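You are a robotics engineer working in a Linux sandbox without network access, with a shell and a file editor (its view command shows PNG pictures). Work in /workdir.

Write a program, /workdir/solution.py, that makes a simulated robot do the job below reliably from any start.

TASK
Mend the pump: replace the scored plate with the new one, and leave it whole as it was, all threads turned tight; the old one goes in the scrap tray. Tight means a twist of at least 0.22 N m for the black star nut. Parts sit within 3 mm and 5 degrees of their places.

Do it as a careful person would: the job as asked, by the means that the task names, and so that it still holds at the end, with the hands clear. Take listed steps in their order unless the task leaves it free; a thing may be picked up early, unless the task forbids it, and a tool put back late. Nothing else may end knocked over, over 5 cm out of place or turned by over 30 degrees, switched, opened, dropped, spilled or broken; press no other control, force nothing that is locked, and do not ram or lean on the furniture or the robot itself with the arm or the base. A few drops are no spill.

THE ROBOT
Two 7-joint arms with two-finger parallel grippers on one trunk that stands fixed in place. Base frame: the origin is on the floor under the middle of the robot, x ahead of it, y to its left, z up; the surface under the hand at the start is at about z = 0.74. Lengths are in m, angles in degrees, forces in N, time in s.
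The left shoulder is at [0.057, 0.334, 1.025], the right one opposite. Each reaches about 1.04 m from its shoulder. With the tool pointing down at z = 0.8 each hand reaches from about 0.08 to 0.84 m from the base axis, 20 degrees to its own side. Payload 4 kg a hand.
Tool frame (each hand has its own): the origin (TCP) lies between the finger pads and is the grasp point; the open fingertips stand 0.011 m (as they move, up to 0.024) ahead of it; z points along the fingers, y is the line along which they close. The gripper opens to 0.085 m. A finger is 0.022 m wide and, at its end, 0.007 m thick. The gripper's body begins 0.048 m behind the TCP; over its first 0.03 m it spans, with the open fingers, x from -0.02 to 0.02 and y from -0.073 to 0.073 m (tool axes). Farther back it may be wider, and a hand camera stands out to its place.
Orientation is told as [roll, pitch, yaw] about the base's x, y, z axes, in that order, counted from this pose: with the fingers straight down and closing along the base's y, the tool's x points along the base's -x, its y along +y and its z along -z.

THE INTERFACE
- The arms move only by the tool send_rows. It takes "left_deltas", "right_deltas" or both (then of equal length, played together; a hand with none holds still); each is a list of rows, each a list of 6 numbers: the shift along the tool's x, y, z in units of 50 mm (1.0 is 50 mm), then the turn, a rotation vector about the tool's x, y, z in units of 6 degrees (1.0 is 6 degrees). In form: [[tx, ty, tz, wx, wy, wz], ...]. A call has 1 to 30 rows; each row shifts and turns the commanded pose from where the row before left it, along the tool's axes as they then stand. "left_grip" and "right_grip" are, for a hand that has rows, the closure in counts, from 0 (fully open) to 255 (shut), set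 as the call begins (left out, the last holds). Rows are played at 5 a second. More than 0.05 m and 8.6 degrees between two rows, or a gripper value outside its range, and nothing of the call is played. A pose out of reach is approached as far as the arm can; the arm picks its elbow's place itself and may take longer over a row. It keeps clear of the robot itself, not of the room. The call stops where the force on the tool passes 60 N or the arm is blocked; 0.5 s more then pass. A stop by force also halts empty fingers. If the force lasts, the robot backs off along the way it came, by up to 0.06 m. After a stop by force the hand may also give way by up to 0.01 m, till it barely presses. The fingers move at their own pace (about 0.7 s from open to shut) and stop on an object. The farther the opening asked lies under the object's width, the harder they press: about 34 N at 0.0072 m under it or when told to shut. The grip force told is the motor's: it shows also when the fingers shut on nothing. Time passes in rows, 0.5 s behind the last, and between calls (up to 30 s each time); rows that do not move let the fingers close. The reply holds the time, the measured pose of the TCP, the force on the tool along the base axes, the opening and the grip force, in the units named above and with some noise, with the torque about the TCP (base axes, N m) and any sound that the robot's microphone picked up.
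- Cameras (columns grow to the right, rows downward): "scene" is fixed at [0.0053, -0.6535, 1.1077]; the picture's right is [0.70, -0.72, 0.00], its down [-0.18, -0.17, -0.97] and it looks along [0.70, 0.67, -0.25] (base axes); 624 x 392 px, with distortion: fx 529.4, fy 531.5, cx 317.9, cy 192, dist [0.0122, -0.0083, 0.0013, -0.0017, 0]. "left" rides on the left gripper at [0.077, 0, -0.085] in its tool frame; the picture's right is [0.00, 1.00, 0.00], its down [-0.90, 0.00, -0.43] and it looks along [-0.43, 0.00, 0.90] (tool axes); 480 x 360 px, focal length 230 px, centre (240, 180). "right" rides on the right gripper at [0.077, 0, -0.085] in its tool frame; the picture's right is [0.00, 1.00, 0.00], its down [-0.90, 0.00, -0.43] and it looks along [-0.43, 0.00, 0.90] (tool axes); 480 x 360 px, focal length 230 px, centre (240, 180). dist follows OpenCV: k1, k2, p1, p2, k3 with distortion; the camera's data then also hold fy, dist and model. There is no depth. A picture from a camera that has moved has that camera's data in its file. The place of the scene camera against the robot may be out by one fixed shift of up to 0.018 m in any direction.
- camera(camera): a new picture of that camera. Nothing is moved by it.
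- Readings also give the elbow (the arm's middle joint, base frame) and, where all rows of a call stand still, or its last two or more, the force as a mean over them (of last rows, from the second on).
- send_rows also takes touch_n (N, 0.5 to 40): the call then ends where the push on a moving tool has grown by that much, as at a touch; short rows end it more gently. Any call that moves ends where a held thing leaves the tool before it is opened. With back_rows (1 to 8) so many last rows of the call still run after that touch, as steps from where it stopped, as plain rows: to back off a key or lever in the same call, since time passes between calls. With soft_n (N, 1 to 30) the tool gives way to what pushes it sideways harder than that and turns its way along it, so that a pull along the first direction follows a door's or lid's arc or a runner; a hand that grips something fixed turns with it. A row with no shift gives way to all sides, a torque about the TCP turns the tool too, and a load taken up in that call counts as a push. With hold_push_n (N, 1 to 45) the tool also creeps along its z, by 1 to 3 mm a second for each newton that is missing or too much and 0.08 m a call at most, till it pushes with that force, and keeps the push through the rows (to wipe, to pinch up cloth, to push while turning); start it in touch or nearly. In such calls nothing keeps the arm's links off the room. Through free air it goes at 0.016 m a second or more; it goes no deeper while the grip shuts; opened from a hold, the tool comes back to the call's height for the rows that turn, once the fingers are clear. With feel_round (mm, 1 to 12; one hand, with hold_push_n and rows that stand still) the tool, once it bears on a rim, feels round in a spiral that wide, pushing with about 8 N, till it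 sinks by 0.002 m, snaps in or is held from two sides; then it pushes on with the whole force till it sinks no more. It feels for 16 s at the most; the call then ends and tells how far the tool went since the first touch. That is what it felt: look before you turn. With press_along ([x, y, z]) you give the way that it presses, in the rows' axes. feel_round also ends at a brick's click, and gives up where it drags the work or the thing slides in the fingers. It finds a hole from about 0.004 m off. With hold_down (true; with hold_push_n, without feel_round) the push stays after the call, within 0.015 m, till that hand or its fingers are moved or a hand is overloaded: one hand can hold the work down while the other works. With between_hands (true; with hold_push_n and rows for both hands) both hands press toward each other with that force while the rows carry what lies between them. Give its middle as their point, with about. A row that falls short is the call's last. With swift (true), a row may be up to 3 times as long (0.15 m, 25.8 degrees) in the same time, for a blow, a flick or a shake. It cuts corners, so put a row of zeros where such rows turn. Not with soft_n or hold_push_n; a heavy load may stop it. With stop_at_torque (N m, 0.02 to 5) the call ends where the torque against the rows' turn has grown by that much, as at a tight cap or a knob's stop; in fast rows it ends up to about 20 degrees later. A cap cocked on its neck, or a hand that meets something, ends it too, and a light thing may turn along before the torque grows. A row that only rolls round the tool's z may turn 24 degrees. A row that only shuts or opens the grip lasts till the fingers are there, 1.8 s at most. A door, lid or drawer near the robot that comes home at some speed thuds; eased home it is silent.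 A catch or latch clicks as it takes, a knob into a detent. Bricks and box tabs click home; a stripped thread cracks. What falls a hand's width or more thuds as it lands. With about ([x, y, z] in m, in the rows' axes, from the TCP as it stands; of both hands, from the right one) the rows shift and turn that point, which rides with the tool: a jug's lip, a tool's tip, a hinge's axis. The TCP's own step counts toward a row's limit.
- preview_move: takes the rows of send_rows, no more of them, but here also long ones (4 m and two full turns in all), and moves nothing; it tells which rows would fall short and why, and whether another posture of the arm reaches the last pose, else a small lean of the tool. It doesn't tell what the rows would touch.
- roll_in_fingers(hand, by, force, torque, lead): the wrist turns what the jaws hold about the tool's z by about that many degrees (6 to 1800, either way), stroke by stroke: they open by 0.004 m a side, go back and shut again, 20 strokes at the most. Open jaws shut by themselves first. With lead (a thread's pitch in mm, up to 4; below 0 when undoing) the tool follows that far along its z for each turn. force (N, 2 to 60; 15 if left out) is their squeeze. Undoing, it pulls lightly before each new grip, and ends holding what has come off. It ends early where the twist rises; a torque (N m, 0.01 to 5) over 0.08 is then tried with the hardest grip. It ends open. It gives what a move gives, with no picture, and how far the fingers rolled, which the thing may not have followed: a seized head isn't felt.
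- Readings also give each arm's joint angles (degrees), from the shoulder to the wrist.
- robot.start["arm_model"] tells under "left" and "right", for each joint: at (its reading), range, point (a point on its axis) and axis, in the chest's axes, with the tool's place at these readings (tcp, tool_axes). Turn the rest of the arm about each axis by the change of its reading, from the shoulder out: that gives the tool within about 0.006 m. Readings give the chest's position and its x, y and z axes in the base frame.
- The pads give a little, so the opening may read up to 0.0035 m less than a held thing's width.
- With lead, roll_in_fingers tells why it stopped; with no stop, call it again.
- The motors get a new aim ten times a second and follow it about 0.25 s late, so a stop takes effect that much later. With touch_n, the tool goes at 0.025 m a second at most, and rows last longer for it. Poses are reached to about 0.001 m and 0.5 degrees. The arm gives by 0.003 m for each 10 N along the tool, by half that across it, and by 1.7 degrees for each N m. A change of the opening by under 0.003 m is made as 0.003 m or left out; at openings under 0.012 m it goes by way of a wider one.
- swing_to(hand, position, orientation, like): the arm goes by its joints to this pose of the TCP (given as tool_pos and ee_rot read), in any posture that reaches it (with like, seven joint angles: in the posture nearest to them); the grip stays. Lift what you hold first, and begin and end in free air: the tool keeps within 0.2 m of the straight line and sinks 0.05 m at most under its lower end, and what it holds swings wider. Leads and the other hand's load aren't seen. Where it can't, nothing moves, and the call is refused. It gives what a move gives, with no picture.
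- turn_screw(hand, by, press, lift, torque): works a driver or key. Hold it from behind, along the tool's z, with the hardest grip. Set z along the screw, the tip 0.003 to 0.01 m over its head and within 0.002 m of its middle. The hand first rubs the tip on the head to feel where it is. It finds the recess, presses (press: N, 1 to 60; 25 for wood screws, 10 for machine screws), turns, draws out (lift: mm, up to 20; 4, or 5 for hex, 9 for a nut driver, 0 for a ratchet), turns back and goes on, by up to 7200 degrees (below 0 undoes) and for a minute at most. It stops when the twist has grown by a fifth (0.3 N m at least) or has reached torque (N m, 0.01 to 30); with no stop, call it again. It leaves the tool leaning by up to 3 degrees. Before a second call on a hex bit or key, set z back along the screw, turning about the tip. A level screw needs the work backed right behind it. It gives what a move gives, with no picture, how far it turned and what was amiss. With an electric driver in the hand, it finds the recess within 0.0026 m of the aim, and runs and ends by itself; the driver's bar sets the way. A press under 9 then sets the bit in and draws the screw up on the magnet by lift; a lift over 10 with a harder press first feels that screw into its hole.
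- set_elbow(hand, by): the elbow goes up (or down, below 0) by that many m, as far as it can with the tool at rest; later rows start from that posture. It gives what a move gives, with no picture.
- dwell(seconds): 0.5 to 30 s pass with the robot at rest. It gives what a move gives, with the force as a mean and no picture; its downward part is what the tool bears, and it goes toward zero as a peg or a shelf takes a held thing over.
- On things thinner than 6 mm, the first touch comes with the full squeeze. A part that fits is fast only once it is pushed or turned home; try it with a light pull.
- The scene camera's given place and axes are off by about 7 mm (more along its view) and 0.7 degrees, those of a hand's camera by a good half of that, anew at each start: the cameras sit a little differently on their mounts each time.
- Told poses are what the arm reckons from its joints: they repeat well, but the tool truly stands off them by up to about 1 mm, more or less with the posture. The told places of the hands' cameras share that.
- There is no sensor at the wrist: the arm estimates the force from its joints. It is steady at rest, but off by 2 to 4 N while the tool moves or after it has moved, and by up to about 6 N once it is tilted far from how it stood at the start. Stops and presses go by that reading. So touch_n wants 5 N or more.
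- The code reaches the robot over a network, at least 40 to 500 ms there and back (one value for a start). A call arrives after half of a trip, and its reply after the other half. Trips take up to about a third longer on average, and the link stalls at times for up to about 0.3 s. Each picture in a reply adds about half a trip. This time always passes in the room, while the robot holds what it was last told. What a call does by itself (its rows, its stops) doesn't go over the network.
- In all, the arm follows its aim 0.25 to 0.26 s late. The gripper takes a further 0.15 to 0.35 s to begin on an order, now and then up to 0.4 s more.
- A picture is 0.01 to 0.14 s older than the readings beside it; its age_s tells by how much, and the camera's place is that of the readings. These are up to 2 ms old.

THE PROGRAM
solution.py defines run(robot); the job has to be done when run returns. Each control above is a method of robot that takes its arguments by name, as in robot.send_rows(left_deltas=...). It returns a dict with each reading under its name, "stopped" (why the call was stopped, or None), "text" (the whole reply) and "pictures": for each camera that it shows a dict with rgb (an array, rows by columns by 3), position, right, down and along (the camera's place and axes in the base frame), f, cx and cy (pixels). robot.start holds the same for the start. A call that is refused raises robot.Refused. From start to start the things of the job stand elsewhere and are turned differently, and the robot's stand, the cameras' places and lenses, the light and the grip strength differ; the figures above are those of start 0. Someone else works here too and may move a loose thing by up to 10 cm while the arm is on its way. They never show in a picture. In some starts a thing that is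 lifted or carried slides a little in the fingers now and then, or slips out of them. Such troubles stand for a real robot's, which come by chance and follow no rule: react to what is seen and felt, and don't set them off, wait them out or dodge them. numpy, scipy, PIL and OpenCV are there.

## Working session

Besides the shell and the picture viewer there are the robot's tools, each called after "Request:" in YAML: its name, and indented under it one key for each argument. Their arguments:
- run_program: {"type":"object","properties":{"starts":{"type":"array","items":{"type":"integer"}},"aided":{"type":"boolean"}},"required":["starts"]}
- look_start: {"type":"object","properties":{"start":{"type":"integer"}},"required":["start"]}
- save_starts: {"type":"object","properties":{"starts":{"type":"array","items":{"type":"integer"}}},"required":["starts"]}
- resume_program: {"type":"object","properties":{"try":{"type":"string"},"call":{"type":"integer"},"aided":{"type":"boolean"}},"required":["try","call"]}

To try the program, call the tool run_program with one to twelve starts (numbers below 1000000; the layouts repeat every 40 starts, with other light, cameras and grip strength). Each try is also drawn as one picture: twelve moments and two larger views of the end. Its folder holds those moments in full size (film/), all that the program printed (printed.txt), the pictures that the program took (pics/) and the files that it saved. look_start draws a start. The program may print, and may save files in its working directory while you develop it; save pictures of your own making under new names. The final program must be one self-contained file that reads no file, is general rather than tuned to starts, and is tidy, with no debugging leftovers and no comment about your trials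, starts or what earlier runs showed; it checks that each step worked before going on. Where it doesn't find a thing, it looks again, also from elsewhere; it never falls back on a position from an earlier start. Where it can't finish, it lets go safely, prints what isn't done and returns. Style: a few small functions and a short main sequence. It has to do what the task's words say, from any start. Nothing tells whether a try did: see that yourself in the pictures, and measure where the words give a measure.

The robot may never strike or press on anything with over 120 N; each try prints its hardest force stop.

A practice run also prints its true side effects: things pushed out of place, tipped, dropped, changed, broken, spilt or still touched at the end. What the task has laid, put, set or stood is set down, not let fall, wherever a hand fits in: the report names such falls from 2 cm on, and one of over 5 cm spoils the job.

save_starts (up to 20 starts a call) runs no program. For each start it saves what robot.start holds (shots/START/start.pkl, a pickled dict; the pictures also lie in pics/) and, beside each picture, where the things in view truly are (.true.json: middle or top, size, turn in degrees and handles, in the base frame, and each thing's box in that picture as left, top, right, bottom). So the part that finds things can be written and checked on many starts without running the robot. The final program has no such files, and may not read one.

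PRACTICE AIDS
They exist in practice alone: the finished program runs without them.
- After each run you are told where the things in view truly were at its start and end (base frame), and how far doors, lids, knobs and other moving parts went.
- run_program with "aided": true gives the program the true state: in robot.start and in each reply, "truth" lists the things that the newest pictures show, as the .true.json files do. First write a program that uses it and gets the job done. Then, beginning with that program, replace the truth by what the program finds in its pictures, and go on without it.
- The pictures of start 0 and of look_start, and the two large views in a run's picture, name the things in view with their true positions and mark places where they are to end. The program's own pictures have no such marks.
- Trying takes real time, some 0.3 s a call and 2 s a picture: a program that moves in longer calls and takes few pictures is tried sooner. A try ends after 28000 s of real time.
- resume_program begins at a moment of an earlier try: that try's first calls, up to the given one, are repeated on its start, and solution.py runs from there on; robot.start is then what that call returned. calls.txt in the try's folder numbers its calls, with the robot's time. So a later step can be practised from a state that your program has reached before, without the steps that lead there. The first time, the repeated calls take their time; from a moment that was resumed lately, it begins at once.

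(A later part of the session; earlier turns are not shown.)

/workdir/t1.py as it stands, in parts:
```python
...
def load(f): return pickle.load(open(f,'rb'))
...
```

```bash
cd /workdir && cat src/d_arm.py src/e_bench.py
```

```text
# ---------------------------------------------------------------- the arms

class Failed(Exception):
    """The job cannot be finished."""


class Lost(Exception):
    """A part is not where it was thought to be."""


class Arm:
    OPEN = 0.0853
    REACH = 0.731  # from the shoulder to the wrist
    WRIST = 0.31   # from the wrist to the tool's origin

    def __init__(self, robot, side):
        self.robot, self.side, self.reply = robot, side, robot.start
        self.sign = 1 if side == "left" else -1
        self.shoulder = np.array([0.057, 0.334 * self.sign, 1.025])
        self.rest = pose((0.36, 0.43 * self.sign, 0.87), 10 * self.sign) @ DOWN
        self.mount = MOUNT
        self.part = self.hold = None  # what the jaws hold, and its pose in the tool's frame

    def reading(self, name):
        return np.array(self.reply[f"{self.side}_{name}"], float)

    @property
    def tool(self):
        return pose(self.reading("tool_pos"), *self.reading("ee_rot")[::-1]) @ DOWN

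    @property
    def gap(self):
        return float(self.reading("finger_gap"))

    def stretch(self, tool):
        return norm(apply(tool, (0, 0, -self.WRIST)) - self.shoulder)

    def leaning(self, tool):
        """The pose with the wrist tipped toward the shoulder as far as the reach demands."""
        axis = tool[:3, :3].T @ np.cross(tool[:3, 3] - self.shoulder, [0, 0, 1])
        for angle in np.radians(np.arange(0, 35, 0.5)):
            leant = tool @ twist((0, 0, 0), axis / norm(axis) * angle)
            if self.stretch(leant) <= self.REACH:
                break
        return leant

    def numbers(self, tool, near):
        """A pose as x, y, z, yaw, pitch and roll, with the yaw counted from near."""
        yaw, pitch, roll = Rotation.from_matrix((tool @ DOWN)[:3, :3]).as_euler("ZYX", degrees=True)
        return np.array([*tool[:3, 3], near + wrap(yaw - near), pitch, roll])

    def line(self, goal, step):
        """Poses from here to a goal, turning the way that the last joint allows."""
        start = self.numbers(self.tool, self.sign * (150 - self.reading("joint angles")[6]))
        end = self.numbers(goal, self.sign * 120)
        count = int(max(norm((end - start)[:3]) / step, norm((end - start)[3:]) / 7)) + 2
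        return [pose(n[:3], *n[3:]) @ DOWN for n in np.linspace(start, end, count)]

    def send(self, rows, **options):
        """Play rows; gives why they were stopped, if they were."""
        self.reply = self.robot.send_rows(**{f"{self.side}_deltas": rows}, **options)
        if self.part and self.gap < self.part.shape.width - 0.006:
            self.part.pose = self.tool @ self.hold
            self.part = None
            raise Lost("it slipped out of the fingers")
        return self.reply["stopped"]

    def follow(self, path, still=0, **options):
        rows = []
        for before, after in zip(path, path[1:]):
            step = inv(before) @ after
            row = np.r_[step[:3, 3] / 0.05, Rotation.from_matrix(step[:3, :3]).as_rotvec(degrees=True) / 6]
            pieces = int(max(norm(row[:3]) / 0.95, norm(row[3:]) / 1.4)) + 1
            rows += [(row / pieces).tolist()] * pieces
        rows += [[0.0] * 6] * still
        for first in range(0, len(rows), 30):
            stopped = self.send(rows[first:first + 30], **options)
            if stopped:
                return stopped

    def move(self, goal, step=0.02, **options):
        return self.follow(self.line(goal, step), **options)

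    def open_to(self, gap):
        counts = int(np.clip(255 * (1 - gap / self.OPEN), 0, 255))
        self.send([[0.0] * 6], **{f"{self.side}_grip": counts})

    def let_go(self, gap):
        if self.part:
            self.part.pose, self.part = self.tool @ self.hold, None
        self.open_to(gap)

    def picture(self):
        self.send([[0.0] * 6] * 2)
        return self.robot.camera(camera=self.side)["pictures"][self.side]

    def view(self):
        picture = self.picture()
        return View(picture, self.tool, self.mount, self.gap)

    def calibrate(self):
        shots = []
        for gap in (0.032, 0.054, self.OPEN):
            self.open_to(gap)
            shots.append((self.picture(), self.gap))
        self.mount, share = fit_mount(shots)
        return share > 0.7


# ---------------------------------------------------------------- the bench and what lies on it

PLATE_TOP, HOUSING_TOP, COVER_TOP, NUT_TOP = TABLE + np.array([0.085, 0.103, 0.115, 0.131])
ROTOR_TOP, STUD_TOP, TRAY_FLOOR = TABLE + np.array([0.102, 0.123, 0.004])
# The pump as upright boxes: middle along its axis, half length, half width and top.
PUMP_BOXES = [(0.025, 0.102, 0.058, TABLE + 0.013), (0, 0.066, 0.038, TABLE + 0.052),
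              (0.095, 0.032, 0.02, TABLE + 0.055), (0, 0.01, 0.05, TABLE + 0.07), (0, 0.068, 0.027, NUT_TOP)]
# Tool places for a look over the bench, for the left arm: position, yaw and pitch.
STATIONS = [((0.63, 0.06, 1.0), 0, -15), ((0.63, 0.26, 1.0), 0, -15), ((0.47, 0.1, 1.0), 0, 0),
            ((0.47, 0.36, 1.0), 0, 0), ((0.7, 0.2, 0.97), 90, 0), ((0.66, 0.44, 0.97), 60, 0)]
GOOD_FIT = 0.55


@dataclass(eq=False)
class Part:
    name: str
    shape: Shape
    warmth: float
    pose: np.ndarray = None
    home: np.ndarray = None  # its pose in the whole pump
    arm: Arm = None          # the arm that fits it there

    def at(self, goal, within=0.002):
        turn = wrap(heading(self.pose) - heading(goal), self.shape.period)
        return (norm((self.pose - goal)[:3, 3]) < within and tilt(self.pose) < 4
                and (self.shape is NUT or abs(turn) < 4))

    def matches(self, views, guess, slack):
        """Its pose near a guess, if both its edges and its colour are seen there."""
        frame, share = fit_shape(views, self.shape, guess, slack)
        if share > GOOD_FIT and abs(warmth(views[-1], self.shape, frame) - self.warmth) < 0.38:
            return frame


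class Bench:
    def __init__(self, robot):
        self.arms = [Arm(robot, "left"), Arm(robot, "right")]
        self.pump = None
        self.tray = Part("scrap tray", TRAY, 1.05)
        self.new_plate = Part("new plate", PLATE, 0)
        self.old_plate = Part("scored plate", PLATE, 0.7)
        self.housing = Part("rotor housing", HOUSING, 0)
        self.cover = Part("clear cover", COVER, -0.15)
        self.rotors = [Part("rotor", ROTOR, -0.85) for _ in range(2)]
        self.nuts = [Part("star nut", NUT, 0) for _ in range(2)]

    def others(self, part):
        parts = [self.tray, self.new_plate, self.old_plate, self.housing, self.cover, *self.rotors, *self.nuts]
        return [other for other in parts if other is not part and other.pose is not None]

    def distances(self, points, part):
        """How far points are beside, and how far above, each thing other than the part."""
        boxes = [(other.pose, other.shape.outline.real.max(), other.shape.outline.imag.max(), other.pose[2, 3])
                 for other in self.others(part)]
        if self.pump is not None:
            boxes += [(self.pump @ pose((middle, 0, 0)), *sizes) for middle, *sizes in PUMP_BOXES]
        beside, above = [np.ones(len(points))], [points[:, 2] - TABLE]
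        for frame, length, width, top in boxes:
            outside = abs(apply(inv(pose(frame[:3, 3], heading(frame))), points)[:, :2]) - [length, width]
            beside.append(norm(np.maximum(outside, 0), axis=1) + np.minimum(outside.max(axis=1), 0))
            above.append(points[:, 2] - top)
        return np.array(beside), np.array(above)

    def travel(self, arm, goal):
        """Take a hand to a goal, over what is in its way, once the other hand is out of it."""
        for other in self.arms:
            if other is not arm and apart(other.tool, other.rest) > 0.03 and goal is not arm.rest:
                self.travel(other, other.rest)
        points = hand_points(arm.gap)
        if arm.part:
            points = np.vstack([points, apply(arm.hold, arm.part.shape.foot[::3, :3])])
        for _ in range(3):
            path = arm.line(goal, 0.025)
            places = np.array([tool[:3, 3] for tool in path])
            needed = []
            for tool in path:
                beside, above = self.distances(apply(tool, points), arm.part)
                needed.append(tool[2, 3] + np.max(0.012 - above[beside < 0.025], initial=-1))
            needed[0], needed[-1] = np.maximum([needed[0], needed[-1]], places[[0, -1], 2])
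            heights = np.max(needed - 1.2 * norm(places[:, None, :2] - places[:, :2], axis=2), axis=1)
            heights = np.maximum(heights, min(places[[0, -1], 2]))
            route = [raised(tool, height - tool[2, 3]) for tool, height in zip(path, heights)] + [goal]
            stopped = arm.follow([arm.tool] + [arm.leaning(tool) for tool in route])
            if stopped:
                arm.move(arm.leaning(raised(arm.tool, 0.03)))
            elif norm((arm.tool - goal)[:3, 3]) < 0.008:
                return
        raise Failed(f"the {arm.side} hand could not get where it had to")

    def tour(self, near):
        """Views of the bench, beginning with those closest to a point."""
        stops = [(arm, pose((x, y * arm.sign, z), yaw * arm.sign, pitch) @ DOWN)
                 for arm in self.arms for (x, y, z), yaw, pitch in STATIONS]
        for arm, tool in sorted(stops, key=lambda stop: norm(stop[1][:2, 3] - near)):
            self.travel(arm, tool)
            yield arm.view()

    def sightings(self, view, part, top):
        """Where a view shows something like a part with its top at a height."""
        plane = pose((*apply(view.eye, (0, -0.03, 0.3))[:2], top))
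        found = [part.matches([view], guess, FLAT) for guess in scan(view, part.shape, plane, 0.3, 8)]
        return [frame for frame in found if frame is not None]

    def search(self, part, near):
        for view in self.tour(near):
            for frame in self.sightings(view, part, TABLE + part.shape.height):
                if all(norm((frame - other.pose)[:3, 3]) > 0.02 for other in self.others(part)):
                    part.pose = frame
                    return
        raise Failed(f"the {part.name} was not found")

    def views_over(self, arm, tool):
        """Two views for a close look: from a little aside, then from the given pose."""
        aside = (arm.shoulder - tool[:3, 3]) * [1, 1, 0]
        views = []
        for stop in (pose(0.05 * aside / norm(aside) + [0, 0, 0.04]) @ tool, tool):
            self.travel(arm, stop)
            views.append(arm.view())
        return views

    def nearest_arm(self, frame):
        return min(self.arms, key=lambda arm: norm(frame[:3, 3] - arm.shoulder))

    def reaches(self, arm, frame):
        return arm.stretch(pose(frame[:3, 3] + [0, 0, 0.03]) @ DOWN) < arm.REACH

    def measure_pump(self, guesses):
        """Find the pump's pose by a close look at both nuts. Its x points at the motor."""
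        def between(a, b):
            return pose((a + b)[:3, 3] / 2, np.degrees(np.arctan2(*(a - b)[1::-1, 3])))
        middle = between(*guesses)
        arm = self.arms[0] if self.reaches(self.arms[0], middle) else self.nearest_arm(middle)
        over = raised(middle, 0.045) @ pose(yaw=180 * (arm.sign * middle[1, 0] < 0)) @ DOWN
        views = self.views_over(arm, over)
        for nut, guess in zip(self.nuts, guesses):
            nut.pose = nut.matches(views, scan(views[-1], NUT, guess, 0.012)[0], LEVEL)
        if any(nut.pose is None for nut in self.nuts) or abs(apart(*(nut.pose for nut in self.nuts)) - 0.1) > 0.002:
            self.nuts[0].pose = self.nuts[1].pose = None
            return None
        self.pump = between(*(nut.pose for nut in self.nuts))
        if self.pump[1, 0] > 0:
            self.pump = self.pump @ pose(yaw=180)
        return arm

    def find_pump(self):
        for view in self.tour((0.65, 0.05)):
            for pair in combinations(self.sightings(view, self.nuts[0], NUT_TOP), 2):
                arm = abs(apart(*pair) - 0.1) < 0.006 and self.measure_pump(pair)
                if arm:
                    return arm
        raise Failed("the pump was not found")

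    def survey(self):
        """Learn how the cameras sit, and where everything is."""
        for arm in self.arms:
            for spot in (arm.rest, pose((0, -0.15 * arm.sign, 0)) @ arm.rest):
                self.travel(arm, spot)
                if arm.calibrate():
                    break
            else:
                raise Failed(f"the {arm.side} camera does not show the fingers")
        self.search(self.tray, (0.65, -0.25))
        self.search(self.new_plate, (0.6, 0.22))
        arm = self.find_pump()
        for part, top in ((self.new_plate, PLATE_TOP), (self.old_plate, PLATE_TOP),
                          (self.housing, HOUSING_TOP), (self.cover, COVER_TOP)):
            part.home, part.arm = raised(self.pump, top - NUT_TOP), arm
        for part in (self.old_plate, self.housing, self.cover):
            part.pose = part.home
        for nut in self.nuts:
            nut.arm = arm if self.reaches(arm, raised(nut.pose, 0.01)) else self.nearest_arm(nut.pose)

    def find_rotors(self):
        """Look at the bared rotors, and put first the one that has room for the jaws."""
        arm = self.housing.arm
        views = self.views_over(arm, tool_for(arm, self.cover, self.cover.home, 0.045))
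        for rotor, along in zip(self.rotors, (0.017, -0.017)):
            guess = scan(views[-1], ROTOR, self.pump @ pose((along, 0, ROTOR_TOP - NUT_TOP)), 0.004)[0]
            rotor.pose, rotor.arm = rotor.matches(views, guess, LEVEL), arm
            if rotor.pose is None:
                raise Failed("a rotor was not found on its shaft")
        self.rotors.sort(key=lambda rotor: abs(wrap(heading(rotor.pose) - heading(self.pump), 90)))

    def free_spot(self, part, arms, refused):
        """A roomy place in front of the pump that the given arms reach."""
        def merit(spot):
            room = self.distances(apply(spot, part.shape.rim[::4, :3]), part)[0].min()
            side = np.mean([arm.sign for arm in arms])
            return min(room, 0.07) - 0.08 * norm(spot[:2, 3] - [0.47, 0.15 * side])
        spots = [pose((x, y, TABLE + part.shape.height), 90)
                 for x in np.arange(0.38, 0.62, 0.02) for y in np.arange(-0.44, 0.45, 0.02)]
        spots = [spot for spot in spots if all(self.reaches(arm, raised(spot, 0.15)) for arm in arms)
                 and all(apart(spot, other) > 0.08 for other in refused)]
        return max(spots, key=merit)
```

```bash
cd /workdir && cat src/f_skills.py; cat dev.py; cat build.sh lg.sh
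```

```text
# ---------------------------------------------------------------- handling the parts

HOVER = 0.04
TIGHT = 0.4  # N m at the wrist


def turns_of(arm, shape, frame):
    """The like-looking turns of a part's frame that suit an arm, the handiest first."""
    frames = [frame @ pose(yaw=turn) for turn in np.arange(0, 360, shape.period)]
    frames.sort(key=lambda turned: abs(wrap(heading(turned) - 70 * arm.sign)))
    return frames[:max(1, int(180 / shape.period))]


def grip_on(shape, shift=0):
    """The tool's pose in a part's frame, with the fingertips just above the part's foot."""
    return pose((shift, 0, 0.003 - shape.height + fingertip(shape.width))) @ DOWN


def tool_for(arm, part, frame, height=0):
    return raised(turns_of(arm, part.shape, frame)[0] @ grip_on(part.shape), height)


def on_pump(bench, frame):
    return apart(frame, bench.pump) < 0.07 and frame[2, 3] > PLATE_TOP - 0.005


def over_pegs(part, frame):
    """How far above a pose on the pump a part is free of its studs or shaft."""
    pegs = ROTOR_TOP if part.shape is ROTOR else STUD_TOP
    return max(0, pegs + part.shape.height - frame[2, 3])


def plan_grip(bench, arm, part):
    """The grip and opening that leave the most room round the hand."""
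    shape = part.shape
    if on_pump(bench, part.pose):
        return tool_for(arm, part, part.pose), shape.width + (0.008 if shape is ROTOR else 0.014)
    shifts = np.arange(-0.04, 0.041, 0.01) if shape.outline is SLAB else [0]
    options = []
    for frame, shift, spare in product(turns_of(arm, shape, part.pose), shifts, (0.016, 0.008)):
        tool = frame @ grip_on(shape, shift)
        room = np.maximum(*bench.distances(apply(tool, hand_points(shape.width + spare)), part)).min()
        merit = min(room, 0.008) - 0.05 * abs(shift) + 0.1 * spare - max(0, arm.stretch(tool) - arm.REACH)
        options.append((round(merit, 5), tool, shape.width + spare))
    return max(options, key=lambda option: option[0])[1:]


def look_at(bench, arm, part, tool):
    """Measure a part's pose from close above its grip."""
    views = bench.views_over(arm, raised(tool, HOVER))
    frame = part.matches(views, scan(views[-1], part.shape, part.pose, 0.02)[0], LEVEL)
    if frame is None:
        raise Lost("it is not where it was")
    part.pose = frame


def look_in_hand(arm):
    """Measure how the held part sits between the fingers."""
    part, view = arm.part, arm.view()
    guess = scan(view, part.shape, arm.tool @ arm.hold, 0.012)[0]
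    guess = guess @ pose(yaw=wrap(heading(arm.tool @ arm.hold) - heading(guess) + part.shape.period / 2, 360)
                         // part.shape.period * part.shape.period)
    frame = part.matches([view], guess, (0.003, 0.003, 0.001, 0.2, 3, 5))
    if frame is not None:
        arm.hold = inv(arm.tool) @ frame
    return frame is not None


def roll(arm, **options):
    arm.reply = arm.robot.roll_in_fingers(hand=arm.side, **options)
    return arm.reply["stopped"] or ""


def unscrew(arm):
    for _ in range(6):
        if "come off" in roll(arm, by=-1800, lead=-1, force=30):
            return
    raise Failed("a star nut did not come off")


def pick(bench, arm, part):
    """Take a part from wherever it lies, and lift it clear."""
    arm.open_to(arm.OPEN)
    for _ in range(3):
        thought = part.pose
        look_at(bench, arm, part, plan_grip(bench, arm, part)[0])
        if part.at(thought, 0.008):
            break
    if part.home is None:
        part.home = part.pose
    tool, gap = plan_grip(bench, arm, part)
    arm.open_to(gap)
    arm.move(arm.leaning(raised(tool, 0.02)), still=1)
    if arm.move(arm.leaning(tool), 0.005, touch_n=8) and arm.tool[2, 3] > tool[2, 3] + 0.002:
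        arm.move(arm.leaning(raised(arm.tool, HOVER)))
        raise Lost("the fingers met something")
    hold = inv(arm.tool) @ part.pose
    fitted = on_pump(bench, part.pose)
    if part.shape is NUT and fitted:
        unscrew(arm)
    arm.open_to(0)
    if abs(arm.gap - part.shape.width) > 0.004:
        arm.open_to(min(arm.OPEN, max(gap, arm.gap + 0.008)))
        arm.move(arm.leaning(raised(arm.tool, HOVER)))
        raise Lost("the jaws missed it")
    arm.part = part
    arm.hold = hold @ pose(yaw=-round(wrap(heading(DOWN @ hold)) / part.shape.period) * part.shape.period)
    free = over_pegs(part, arm.tool @ hold) + 0.004 if fitted else 0.004
    arm.move(arm.leaning(raised(arm.tool, free)), 0.005)
    arm.move(arm.leaning(raised(arm.tool, 0.015 if fitted else 0.03)))


def carry_over(bench, arm, goal, height):
    """Bring the held part over a goal; gives the like-looking goal that suits the arm."""
    goal = turns_of(arm, arm.part.shape, goal)[0]
    bench.travel(arm, raised(goal, height) @ inv(arm.hold))
    look_in_hand(arm)
    return goal


def lower(arm, goal, free):
    """Lower the held part onto a goal, true by the height free; gives how far it stays above."""
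    for height in (free + 0.008, free + 0.004, free + 0.002):
        arm.move(arm.leaning(raised(goal, height) @ inv(arm.hold)), 0.01, still=2)
    arm.move(arm.leaning(raised(goal, -0.006) @ inv(arm.hold)), 0.003, touch_n=6)
    return (arm.tool @ arm.hold - goal)[2, 3]


def release(arm):
    """Open, and draw the hand straight up."""
    arm.let_go(arm.part.shape.width + 0.009)
    arm.move(arm.leaning(raised(arm.tool, HOVER)), 0.01)


def park(bench, arm, takers):
    """Set the held part down on the table, where the takers reach it."""
    refused = []
    while len(refused) < 4:
        spot = carry_over(bench, arm, bench.free_spot(arm.part, takers, refused), 0.03)
        if lower(arm, spot, 0) < 0.005:
            part = arm.part
            release(arm)
            part.pose = pose((*part.pose[:2, 3], spot[2, 3]), heading(part.pose))
            return True
        refused.append(spot)
        arm.move(raised(arm.tool, 0.03))
    raise Failed("no free place was found on the table")


def scrap(bench, arm):
    """Lay the held plate in the tray; tells whether it is seen lying there."""
    part, tray = arm.part, bench.tray
    goal = carry_over(bench, arm, raised(tray.pose, TRAY_FLOOR + PLATE.height - tray.pose[2, 3]), 0.06)
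    if lower(arm, goal, 0) > 0.012:
        arm.move(arm.leaning(raised(arm.tool, 0.06)))
        return False
    release(arm)
    part.pose = goal
    look_at(bench, arm, part, tool_for(arm, part, goal, 0.02))
    return part.at(goal, 0.025)


def screw_on(arm, nut):
    for _ in range(5):
        if "torque" in roll(arm, by=1800, lead=1, force=20, torque=TIGHT):
            return True
    return False


def seat(bench, arm):
    """Fit the held part in its place on the pump; tells whether it is seen sitting there."""
    part = arm.part
    free = over_pegs(part, part.home)
    goal = carry_over(bench, arm, part.home, free + 0.015)
    rests = 0.006 if part.shape is NUT else 0
    above = lower(arm, goal, free)
    for _ in range(3):
        if above < rests + 0.0013:
            break
        arm.send([[0.0] * 6] * 5, hold_push_n=10, feel_round=2.5)
        above = (arm.tool @ arm.hold - goal)[2, 3]
    if above > rests + 0.0013:
        arm.move(arm.leaning(raised(arm.tool, free + 0.015 - above)), 0.005)
        return False
    tight = True
    if part.shape is NUT:
        arm.part = None
        tight = screw_on(arm, part)
        arm.move(arm.leaning(raised(arm.tool, HOVER)), 0.01)
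    else:
        release(arm)
    part.pose = goal
    arm.open_to(arm.OPEN)
    look_at(bench, arm, part, tool_for(arm, part, goal))
    return tight and part.at(goal)


def handle(bench, part, arm, deliver):
    """Get a part into an arm's hand and deliver it, until that is seen to have worked."""
    for _ in range(8):
        try:
            if not arm.part:
                picker = arm if bench.reaches(arm, part.pose) else bench.nearest_arm(part.pose)
                pick(bench, picker, part)
                if picker is not arm:
                    park(bench, picker, bench.arms)
                    continue
            if deliver(bench, arm):
                return
        except Lost:
            bench.search(part, part.pose[:2, 3])
    raise Failed(f"the {part.name} could not be put in its place")


def take_off(bench, part):
    handle(bench, part, part.arm, lambda bench, arm: park(bench, arm, [arm]))


def put_on(bench, part):
    handle(bench, part, part.arm, seat)


def clear_hands(bench):
    for arm in sorted(bench.arms, key=lambda arm: apart(arm.tool, arm.rest), reverse=True):
        if arm.part:
            park(bench, arm, [arm])
        bench.travel(arm, arm.rest)


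def run(robot):
    bench = Bench(robot)
    try:
        bench.survey()
        for part in (*bench.nuts, bench.cover, bench.housing):
            take_off(bench, part)
        bench.find_rotors()
        for rotor in bench.rotors:
            take_off(bench, rotor)
        handle(bench, bench.old_plate, bench.nearest_arm(bench.tray.pose), scrap)
        for part in (bench.new_plate, *bench.rotors[::-1], bench.housing, bench.cover, *bench.nuts):
            put_on(bench, part)
        print("The pump is mended.")
    except (Failed, robot.Refused) as trouble:
        print(f"Not done: {trouble}.")
    clear_hands(bench)


# ======================= DEV WRAPPER (not in the final program) =======================
import pickle, functools, traceback, builtins
np.set_printoptions(suppress=True, precision=1, linewidth=250)
DEV = dict(n=0, truth=None, clock=0, depth=0, tag='', calls=0)
def log(*a): builtins.print(f"[{DEV['clock']:6.0f} c{DEV['calls']}]", ' ' * DEV['depth'], *a, flush=True)
def fmt(T): return 'None' if T is None else f"{T[:3,3]*1e3} y{heading(T):.1f} t{tilt(T):.1f}"
KEY = {'scrap tray': 'scrap tray', 'new plate': 'new plate', 'scored plate': 'scored plate', 'rotor housing': 'steel', 'clear cover': 'clear', 'rotor': 'blue rotor', 'star nut': 'nut'}
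def vs_truth(part, T):
    c = [t for t in DEV['truth'] or [] if KEY[part.name] in t['name'] and 'centre' in t]
    if not c or T is None: return ''
    t = min(c, key=lambda t: norm(np.array(t['centre']) - T[:3, 3]))
    return f"err{(T[:3,3]-np.array(t['centre'])-[0,0,part.shape.height/2])*1e3} truetilt {t['tilt']}"
class Spy:
    def __init__(s, r): s._r = r; s.start = r.start; s.Refused = r.Refused
    def __getattr__(s, name):
        f = getattr(s._r, name)
        def g(**kw):
            rep = f(**kw); DEV['calls'] += 1
            DEV['clock'] = rep.get('clock', DEV['clock'])
            if rep.get('truth'): DEV['truth'] = rep['truth']
            extra = {k: v for k, v in rep.items() if not k.startswith(('left', 'right', 'chest', 'text', 'truth', 'pictures', 'clock')) and v}
            if extra and name != 'camera' and not (list(extra) == ['stopped'] and 'touch_n' in kw and 'left the' not in extra['stopped']): log('  *', name, {k: v for k, v in kw.items() if 'deltas' not in k}, extra)
            return rep
        return g
def trace(owner, name, before=None, after=None):
    f = getattr(owner, name) if owner else globals()[name]
    @functools.wraps(f)
    def g(*a, **k):
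        if before: log(name, before(*a, **k)); DEV['depth'] += 1
        try:
            r = f(*a, **k)
        except (Lost, Failed) as e:
            if not getattr(e, 'told', 0): log('!!', name, repr(e)); e.told = 1
            raise
        finally:
            if before: DEV['depth'] -= 1
        if after:
            m = after(r, *a, **k)
            if m is not None: log('>', name, m)
        return r
    if owner: setattr(owner, name, g)
    else: globals()[name] = g
_view = Arm.view
def view(arm):
    v = _view(arm); DEV['n'] += 1; v.n = DEV['n']
    pickle.dump(dict(rgb=v.rgb.astype(np.uint8), f=v.focal, tool=v.tool, mount=arm.mount, gap=v.gap, truth=DEV['truth'], side=arm.side, hold=arm.hold if arm.part else None, part=arm.part and arm.part.name), open(f"v{v.n:03d}.pkl", 'wb'))
    return v
Arm.view = view
_fs = fit_shape
def fit_shape(views, shape, frame, slack):
    r = _fs(views, shape, frame, slack); DEV['fit'] = r; return r
def _m(r, part, views, guess, slack):
    f, sh = DEV['fit']
    if slack is FLAT and sh < 0.45: return None
    w = warmth(views[-1], part.shape, f) if sh else 0
    return f"{part.name} v{[v.n for v in views]} {'ok' if r is not None else 'NO'} sh{sh:.2f} w{w:.2f} {fmt(f)} {vs_truth(part, f)}"
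trace(Part, 'matches', after=_m)
trace(Arm, 'calibrate', after=lambda r, a: f"{a.side} {r} {(a.mount-MOUNT)[:3,3]*1e3} {Rotation.from_matrix((a.mount@inv(MOUNT))[:3,:3]).as_rotvec(degrees=True)}")
trace(Bench, 'search', lambda b, p, n: p.name)
trace(Bench, 'travel')
trace(Bench, 'measure_pump', after=lambda r, b, g: f"{r and r.side} {fmt(b.pump)}")
trace(None, 'handle', lambda b, p, a, d: f"{p.name} {a.side} {d.__name__}")
trace(None, 'pick', lambda b, a, p: f"{a.side} {fmt(p.pose)}", lambda r, b, a, p: f"gap {a.gap*1e3:.1f}")
trace(None, 'look_in_hand', after=lambda r, a: fmt(DOWN @ a.hold))
trace(None, 'lower', after=lambda r, a, g, f: f"above {r*1e3:.1f} off {(a.tool@a.hold-g)[:2,3]*1e3} yaw {wrap(heading(a.tool@a.hold)-heading(g)):.1f} F {a.reading('wrist_force')}")
for n in ('park', 'scrap', 'seat'): trace(None, n, after=lambda r, *a: r)
_move = Arm.move
def move(arm, goal, step=0.02, **k):
    r = _move(arm, goal, step, **k)
    if DEV.get('moves') and (k.get('still') or k.get('touch_n')): log('    mv', (arm.tool - goal)[:3, 3] * 1e3, Rotation.from_matrix((arm.tool @ inv(goal))[:3, :3]).as_rotvec(degrees=True))
    return r
Arm.move = move
DEV['moves'] = 1
_run = run
def run(robot):
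    try: _run(Spy(robot))
    except Exception: traceback.print_exc(); builtins.print(traceback.format_exc())
    log('END')
#!/bin/bash
# ./build.sh [extra files appended]
cd /workdir; cat src/*.py > core.py; cat core.py "$@" > solution.py; python3 -c "import solution"
#!/bin/bash
# cleaned log
grep -v "send_rows {[^}]*} {'stops so far[^}]*}$" runs/$1/printed.txt | grep -v "send_rows {} {'hardest[^}]*}$" | grep -v "the force on the tool changed by as much" | sed -e "s/'stops so far': [^,]*, the hardest at [0-9]* N', //; s/, 'stopped in row.*//; s/ truetilt 0//; s/  */ /g" | cut -c1-${2:-170}
```

View /workdir/start0/pics/000_scene.png

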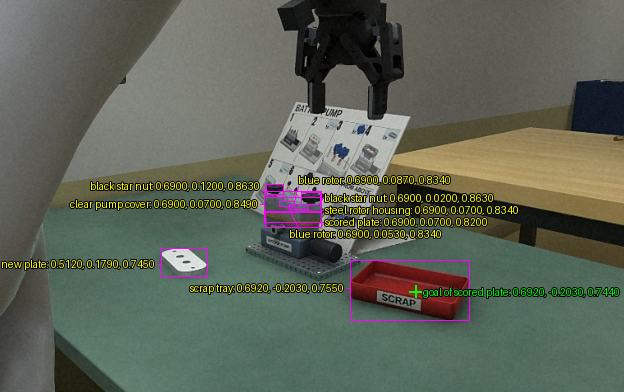

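```bash
cd /workdir && cat dv.py; cat ev1.py; ls runs; ls runs/010_start1 | head -20; python3 -c "
import pickle
L=pickle.load(open('layouts.pkl','rb'))
print(type(L)); k=list(L)[0] if isinstance(L,dict) else 0
print(L[k])
"
```

```text
from core import *
import pickle,glob,time,sys
np.set_printoptions(suppress=True,precision=2,linewidth=200)
def lv(run,n):
    d=pickle.load(open(f'runs/{run}/v{n:03d}.pkl' if isinstance(n,int) else n,'rb'))
    v=View(dict(rgb=d['rgb'],f=d['f'],cx=240,cy=180),d['tool'],d['mount'],d['gap']);v.d=d;v.n=n;return v
KEY={'scrap tray':TRAY,'new plate':PLATE,'scored plate':PLATE,'steel rotor housing':HOUSING,'clear pump cover':COVER,'blue rotor':ROTOR,'black star nut':NUT}
def truths(v):
    for t in v.d['truth'] or []:
        if t['name'] in KEY:
            s=KEY[t['name']];yield t['name'],s,pose(np.array(t['centre'])+[0,0,s.height/2],t['yaw']+45*(s is ROTOR)),t
def im(v,k=2): return cv2.resize(v.d['rgb'],None,fx=k,fy=k,interpolation=cv2.INTER_CUBIC)
def dots(v,P,img,k=2,col=(255,0,0)):
    for u,w in v.project(P):
        if abs(u)<2e3 and abs(w)<2e3: cv2.circle(img,(int((u+.5)*k*16-8),int((w+.5)*k*16-8)),10,col,-1,cv2.LINE_AA,4)
    return img
def draw(v,s,f,img,k=2,col=(255,0,0)): return dots(v,apply(f,s.edges((inv(f)@v.eye)[:3,3])[:,:3]),img,k,col)
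def save(f,img): cv2.imwrite(f,np.ascontiguousarray(img[...,::-1]))
def sheet(f,ims,cols):
    ims=list(ims)+[ims[0]*0]*(-len(ims)%cols)
    save(f,np.vstack([np.hstack(ims[i:i+cols]) for i in range(0,len(ims),cols)]))
def show(run,ns,cols=4,k=1,f='v/a.png'):
    ims=[]
    for n in ns:
        i=im(lv(*n) if isinstance(n,tuple) else lv(run,n),k);cv2.putText(i,str(n),(4,14),0,.5,(255,255,0),1);ims.append(i)
    sheet(f,ims,cols)
if __name__=='__main__': show(sys.argv[1],[int(x) for x in sys.argv[2:]],min(4,len(sys.argv)-2),1 if len(sys.argv)>4 else 2)
from dv import *
b=Bench(type('R',(),dict(start={}))())
P={'scrap tray':b.tray,'new plate':b.new_plate,'scored plate':b.old_plate,'steel rotor housing':b.housing,'clear pump cover':b.cover,'blue rotor':b.rotors[0],'black star nut':b.nuts[0]}
def cands(v,part,top):
    plane = pose((*apply(v.eye, (0, -0.03, 0.3))[:2], top))
    for g in scan(v,part.shape,plane,0.3,8):
        f,sh=fit_shape([v],part.shape,g,FLAT)
        if sh>0.25: yield f,sh,warmth(v,part.shape,f),on_table(v,part.shape,f)
if __name__=='__main__':
  for r,ns in (('010_start0',(1,2,7,9,10)),('010_start4',(4,5)),('010_start1',(7,8,40,73))):
    for n in ns:
        v=lv(r,n)
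        for nm,part in P.items():
            for f,sh,w,g in cands(v,part,TABLE+part.shape.height):
                if abs(w-part.warmth)>.45: continue
                hit=[k for k,s,T,t in truths(v) if norm((T-f)[:3,3])<.012]
                if hit or sh>.45 or g>.3: print(r,n,nm,'TRUE' if nm in hit else 'false '+str(hit),f[:2,3],'sh%.2f w%.2f g%.2f'%(sh,w,g))
003_start0
004_start0
005_start0
006_start0
006_start1
006_start2
006_start5
007_start0
008_start0
009_start0
009_start1
009_start30
009_start31
009_start4
009_start7
010_start0
010_start1
010_start4
011_start4
calls.txt
film
film.png
pics
printed.txt
solution.py
v001.pkl
v002.pkl
v003.pkl
v004.pkl
v005.pkl
v006.pkl
v007.pkl
v008.pkl
v009.pkl
v010.pkl
v011.pkl
v012.pkl
v013.pkl
v014.pkl
<class 'dict'>
{'new plate': {'name': 'new plate', 'centre': [0.512, 0.179, 0.745], 'size': [0.124, 0.054, 0.01], 'yaw': 77.0, 'tilt': 0, 'foot_top_z': [0.74, 0.75], 'box': [161, 248, 207, 276]}, 'blue rotor': {'name': 'blue rotor', 'centre': [0.69, 0.053, 0.834], 'size': [0.04, 0.04, 0.017], 'yaw': -45.0, 'tilt': 0, 'foot_top_z': [0.825, 0.842], 'box': [289, 204, 308, 209]}, 'steel rotor housing': {'name': 'steel rotor housing', 'centre': [0.69, 0.07, 0.834], 'size': [0.124, 0.054, 0.018], 'yaw': -90.0, 'tilt': 0, 'foot_top_z': [0.825, 0.843], 'box': [264, 197, 321, 222]}, 'clear pump cover': {'name': 'clear pump cover', 'centre': [0.69, 0.07, 0.849], 'size': [0.124, 0.054, 0.012], 'yaw': -90.0, 'tilt': 0, 'foot_top_z': [0.843, 0.855], 'box': [264, 191, 321, 212]}, 'black star nut': {'name': 'black star nut', 'centre': [0.69, 0.02, 0.863], 'size': [0.034, 0.032, 0.016], 'yaw': -90.0, 'tilt': 0, 'foot_top_z': [0.855, 0.871], 'box': [301, 192, 320, 204]}, 'scored plate': {'name': 'scored plate', 'centre': [0.69, 0.07, 0.82], 'size':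 [0.124, 0.054, 0.01], 'yaw': -90.0, 'tilt': 0, 'foot_top_z': [0.815, 0.825], 'box': [265, 211, 321, 227]}, 'pump scrap': {'name': 'pump scrap', 'top': [0.692, -0.203, 0.744], 'size': [0.164, 0.104], 'yaw': -73.0}, 'scrap tray': {'name': 'scrap tray', 'centre': [0.692, -0.203, 0.755], 'size': [0.17, 0.11, 0.03], 'yaw': -73.0, 'tilt': 0, 'foot_top_z': [0.74, 0.77], 'box': [350, 260, 469, 320]}}
```

```bash
cd /workdir && python3 -c "
import pickle,json,glob
import numpy as np
L=pickle.load(open('layouts.pkl','rb'))
names=set()
for k in L: names|=set(L[k])
print(names)
for k in sorted(L):
    l=L[k]
    def f(n):
        t=l.get(n)
        if not t: return '-'
        c=t.get('centre') or t.get('top')
        return '(%.3f %.3f) y%4d'%(c[0],c[1],t.get('yaw',0))
    print(k,'pump',f('scored plate'),'new',f('new plate'),'tray',f('scrap tray'),[ (n,f(n)) for n in l if n not in ('new plate','blue rotor','steel rotor housing','clear pump cover','black star nut','scored plate','pump scrap','scrap tray')])
"; ls shots/0 shots/0/pics; cat runs/010_start1/printed.txt | tail -5
```

```text
{'steel rotor housing', 'blue rotor', 'black star nut', 'batter pump leaflet', 'scrap tray', 'pump scrap', 'scored plate', 'new plate', 'clear pump cover'}
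0 pump (0.690 0.070) y -90 new (0.512 0.179) y  77 tray (0.692 -0.203) y -73 []
1 pump (0.640 0.020) y -90 new (0.451 0.150) y-176 tray (0.699 -0.233) y -50 []
2 pump (0.640 0.020) y -90 new (0.620 0.239) y 157 tray (0.588 -0.231) y-124 []
3 pump (0.690 0.070) y -90 new (0.679 0.206) y-175 tray - []
4 pump (0.690 -0.030) y -90 new (0.638 0.167) y -67 tray (0.634 -0.307) y-110 []
5 pump (0.690 0.070) y -90 new (0.553 0.224) y -54 tray (0.688 -0.222) y-101 []
6 pump (0.640 0.070) y -90 new (0.610 0.259) y   4 tray - []
7 pump (0.640 -0.030) y -90 new (0.523 0.094) y-127 tray (0.662 -0.328) y-126 []
8 pump (0.690 0.070) y -90 new (0.579 0.208) y  38 tray (0.651 -0.164) y -81 [('batter pump leaflet', '(0.879 0.195) y -99')]
9 pump (0.640 -0.030) y -90 new (0.671 0.217) y 174 tray (0.603 -0.286) y -75 []
10 pump (0.640 0.020) y -90 new (0.572 0.244) y-180 tray (0.669 -0.249) y -58 []
11 pump (0.640 0.020) y -90 new (0.644 0.202) y-160 tray (0.793 -0.243) y -99 []
12 pump (0.640 -0.030) y -90 new (0.499 0.090) y 116 tray (0.554 -0.301) y -54 []
13 pump (0.690 -0.030) y -90 new (0.719 0.177) y -42 tray (0.660 -0.294) y -59 []
14 pump (0.690 -0.030) y -90 new (0.722 0.091) y -13 tray (0.724 -0.312) y -68 []
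15 pump (0.690 0.070) y -90 new (0.768 0.236) y -66 tray (0.643 -0.210) y-101 []
16 pump (0.640 -0.030) y -90 new (0.644 0.113) y  37 tray (0.579 -0.315) y -74 []
17 pump (0.640 0.120) y -90 new (0.491 0.179) y  39 tray (0.655 -0.180) y -62 [('batter pump leaflet', '(0.852 0.229) y-102')]
18 pump (0.640 0.020) y -90 new (0.572 0.215) y  47 tray (0.646 -0.229) y -90 []
19 pump (0.640 0.020) y -90 new (0.640 0.292) y-146 tray (0.642 -0.259) y-119 []
20 pump (0.690 0.070) y -90 new (0.665 0.293) y 154 tray (0.634 -0.224) y -96 []
21 pump (0.690 0.120) y -90 new (0.632 0.386) y -60 tray - []
22 pump (0.640 0.020) y -90 new (0.522 0.238) y  78 tray (0.666 -0.255) y-117 [('batter pump leaflet', '(0.867 0.103) y -85')]
23 pump (0.690 -0.030) y -90 new (0.645 0.247) y 170 tray (0.761 -0.296) y -70 []
24 pump (0.640 0.120) y -90 new (0.517 0.176) y -42 tray (0.642 -0.148) y -95 []
25 pump (0.640 -0.030) y -90 new (0.607 0.103) y -22 tray (0.639 -0.288) y -62 []
26 pump (0.640 0.020) y -90 new (0.533 0.199) y  49 tray - []
27 pump (0.640 -0.030) y -90 new (0.585 0.173) y-119 tray (0.668 -0.333) y -79 []
28 pump (0.640 0.120) y -90 new (0.727 0.103) y  88 tray (0.670 -0.100) y -79 []
29 pump (0.690 -0.030) y -90 new (0.687 0.220) y  59 tray - []
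30 pump (0.690 -0.080) y -90 new (0.614 0.177) y-165 tray (0.673 -0.364) y -83 []
31 pump (0.690 0.170) y -90 new (0.589 0.165) y -68 tray (0.696 -0.129) y -89 []
32 pump (0.640 0.020) y -90 new (0.615 0.178) y-139 tray - []
33 pump (0.640 0.020) y -90 new (0.550 0.150) y -19 tray (0.681 -0.223) y-126 []
34 pump (0.690 -0.030) y -90 new (0.618 0.231) y  72 tray (0.721 -0.271) y-101 []
35 pump (0.690 0.070) y -90 new (0.642 0.230) y -54 tray - []
36 pump (0.640 0.120) y -90 new (0.562 0.235) y -12 tray (0.690 -0.186) y-120 []
37 pump (0.640 0.020) y -90 new (0.686 0.247) y 133 tray (0.679 -0.266) y -97 []
38 pump (0.690 0.070) y -90 new (0.528 0.189) y-150 tray (0.721 -0.214) y-103 []
39 pump (0.640 0.070) y -90 new (0.666 0.227) y 146 tray (0.615 -0.167) y -89 []
shots/0:
pics
start.pkl

shots/0/pics:
000_left.json
000_left.png
000_left.true.json
000_right.json
000_right.png
000_right.true.json
000_scene.json
000_scene.png
000_scene.true.json
[  1502 c472]   > seat True
The pump is mended.
[  1507 c473]    * send_rows {} {'stops so far': '1, the hardest at 60 N'}
[  1508 c474]    * send_rows {} {'stops so far': '1, the hardest at 60 N'}
[  1508 c474]  END
```

```bash
cd /workdir && python3 -c "
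import cv2,numpy as np
rows=[]
for s in (13,14,15,28):
    a=cv2.imread(f'shots/{s}/pics/000_scene.png')[60:360,110:510]
    b=cv2.imread(f'shots/{s}/pics/000_left.png')[:300,80:480]
    cv2.putText(a,str(s),(4,14),0,.6,(0,255,255),2)
    rows.append(np.vstack([a,b]))
cv2.imwrite('v/a.png',np.hstack(rows))
"
```

```text
(no output)
```

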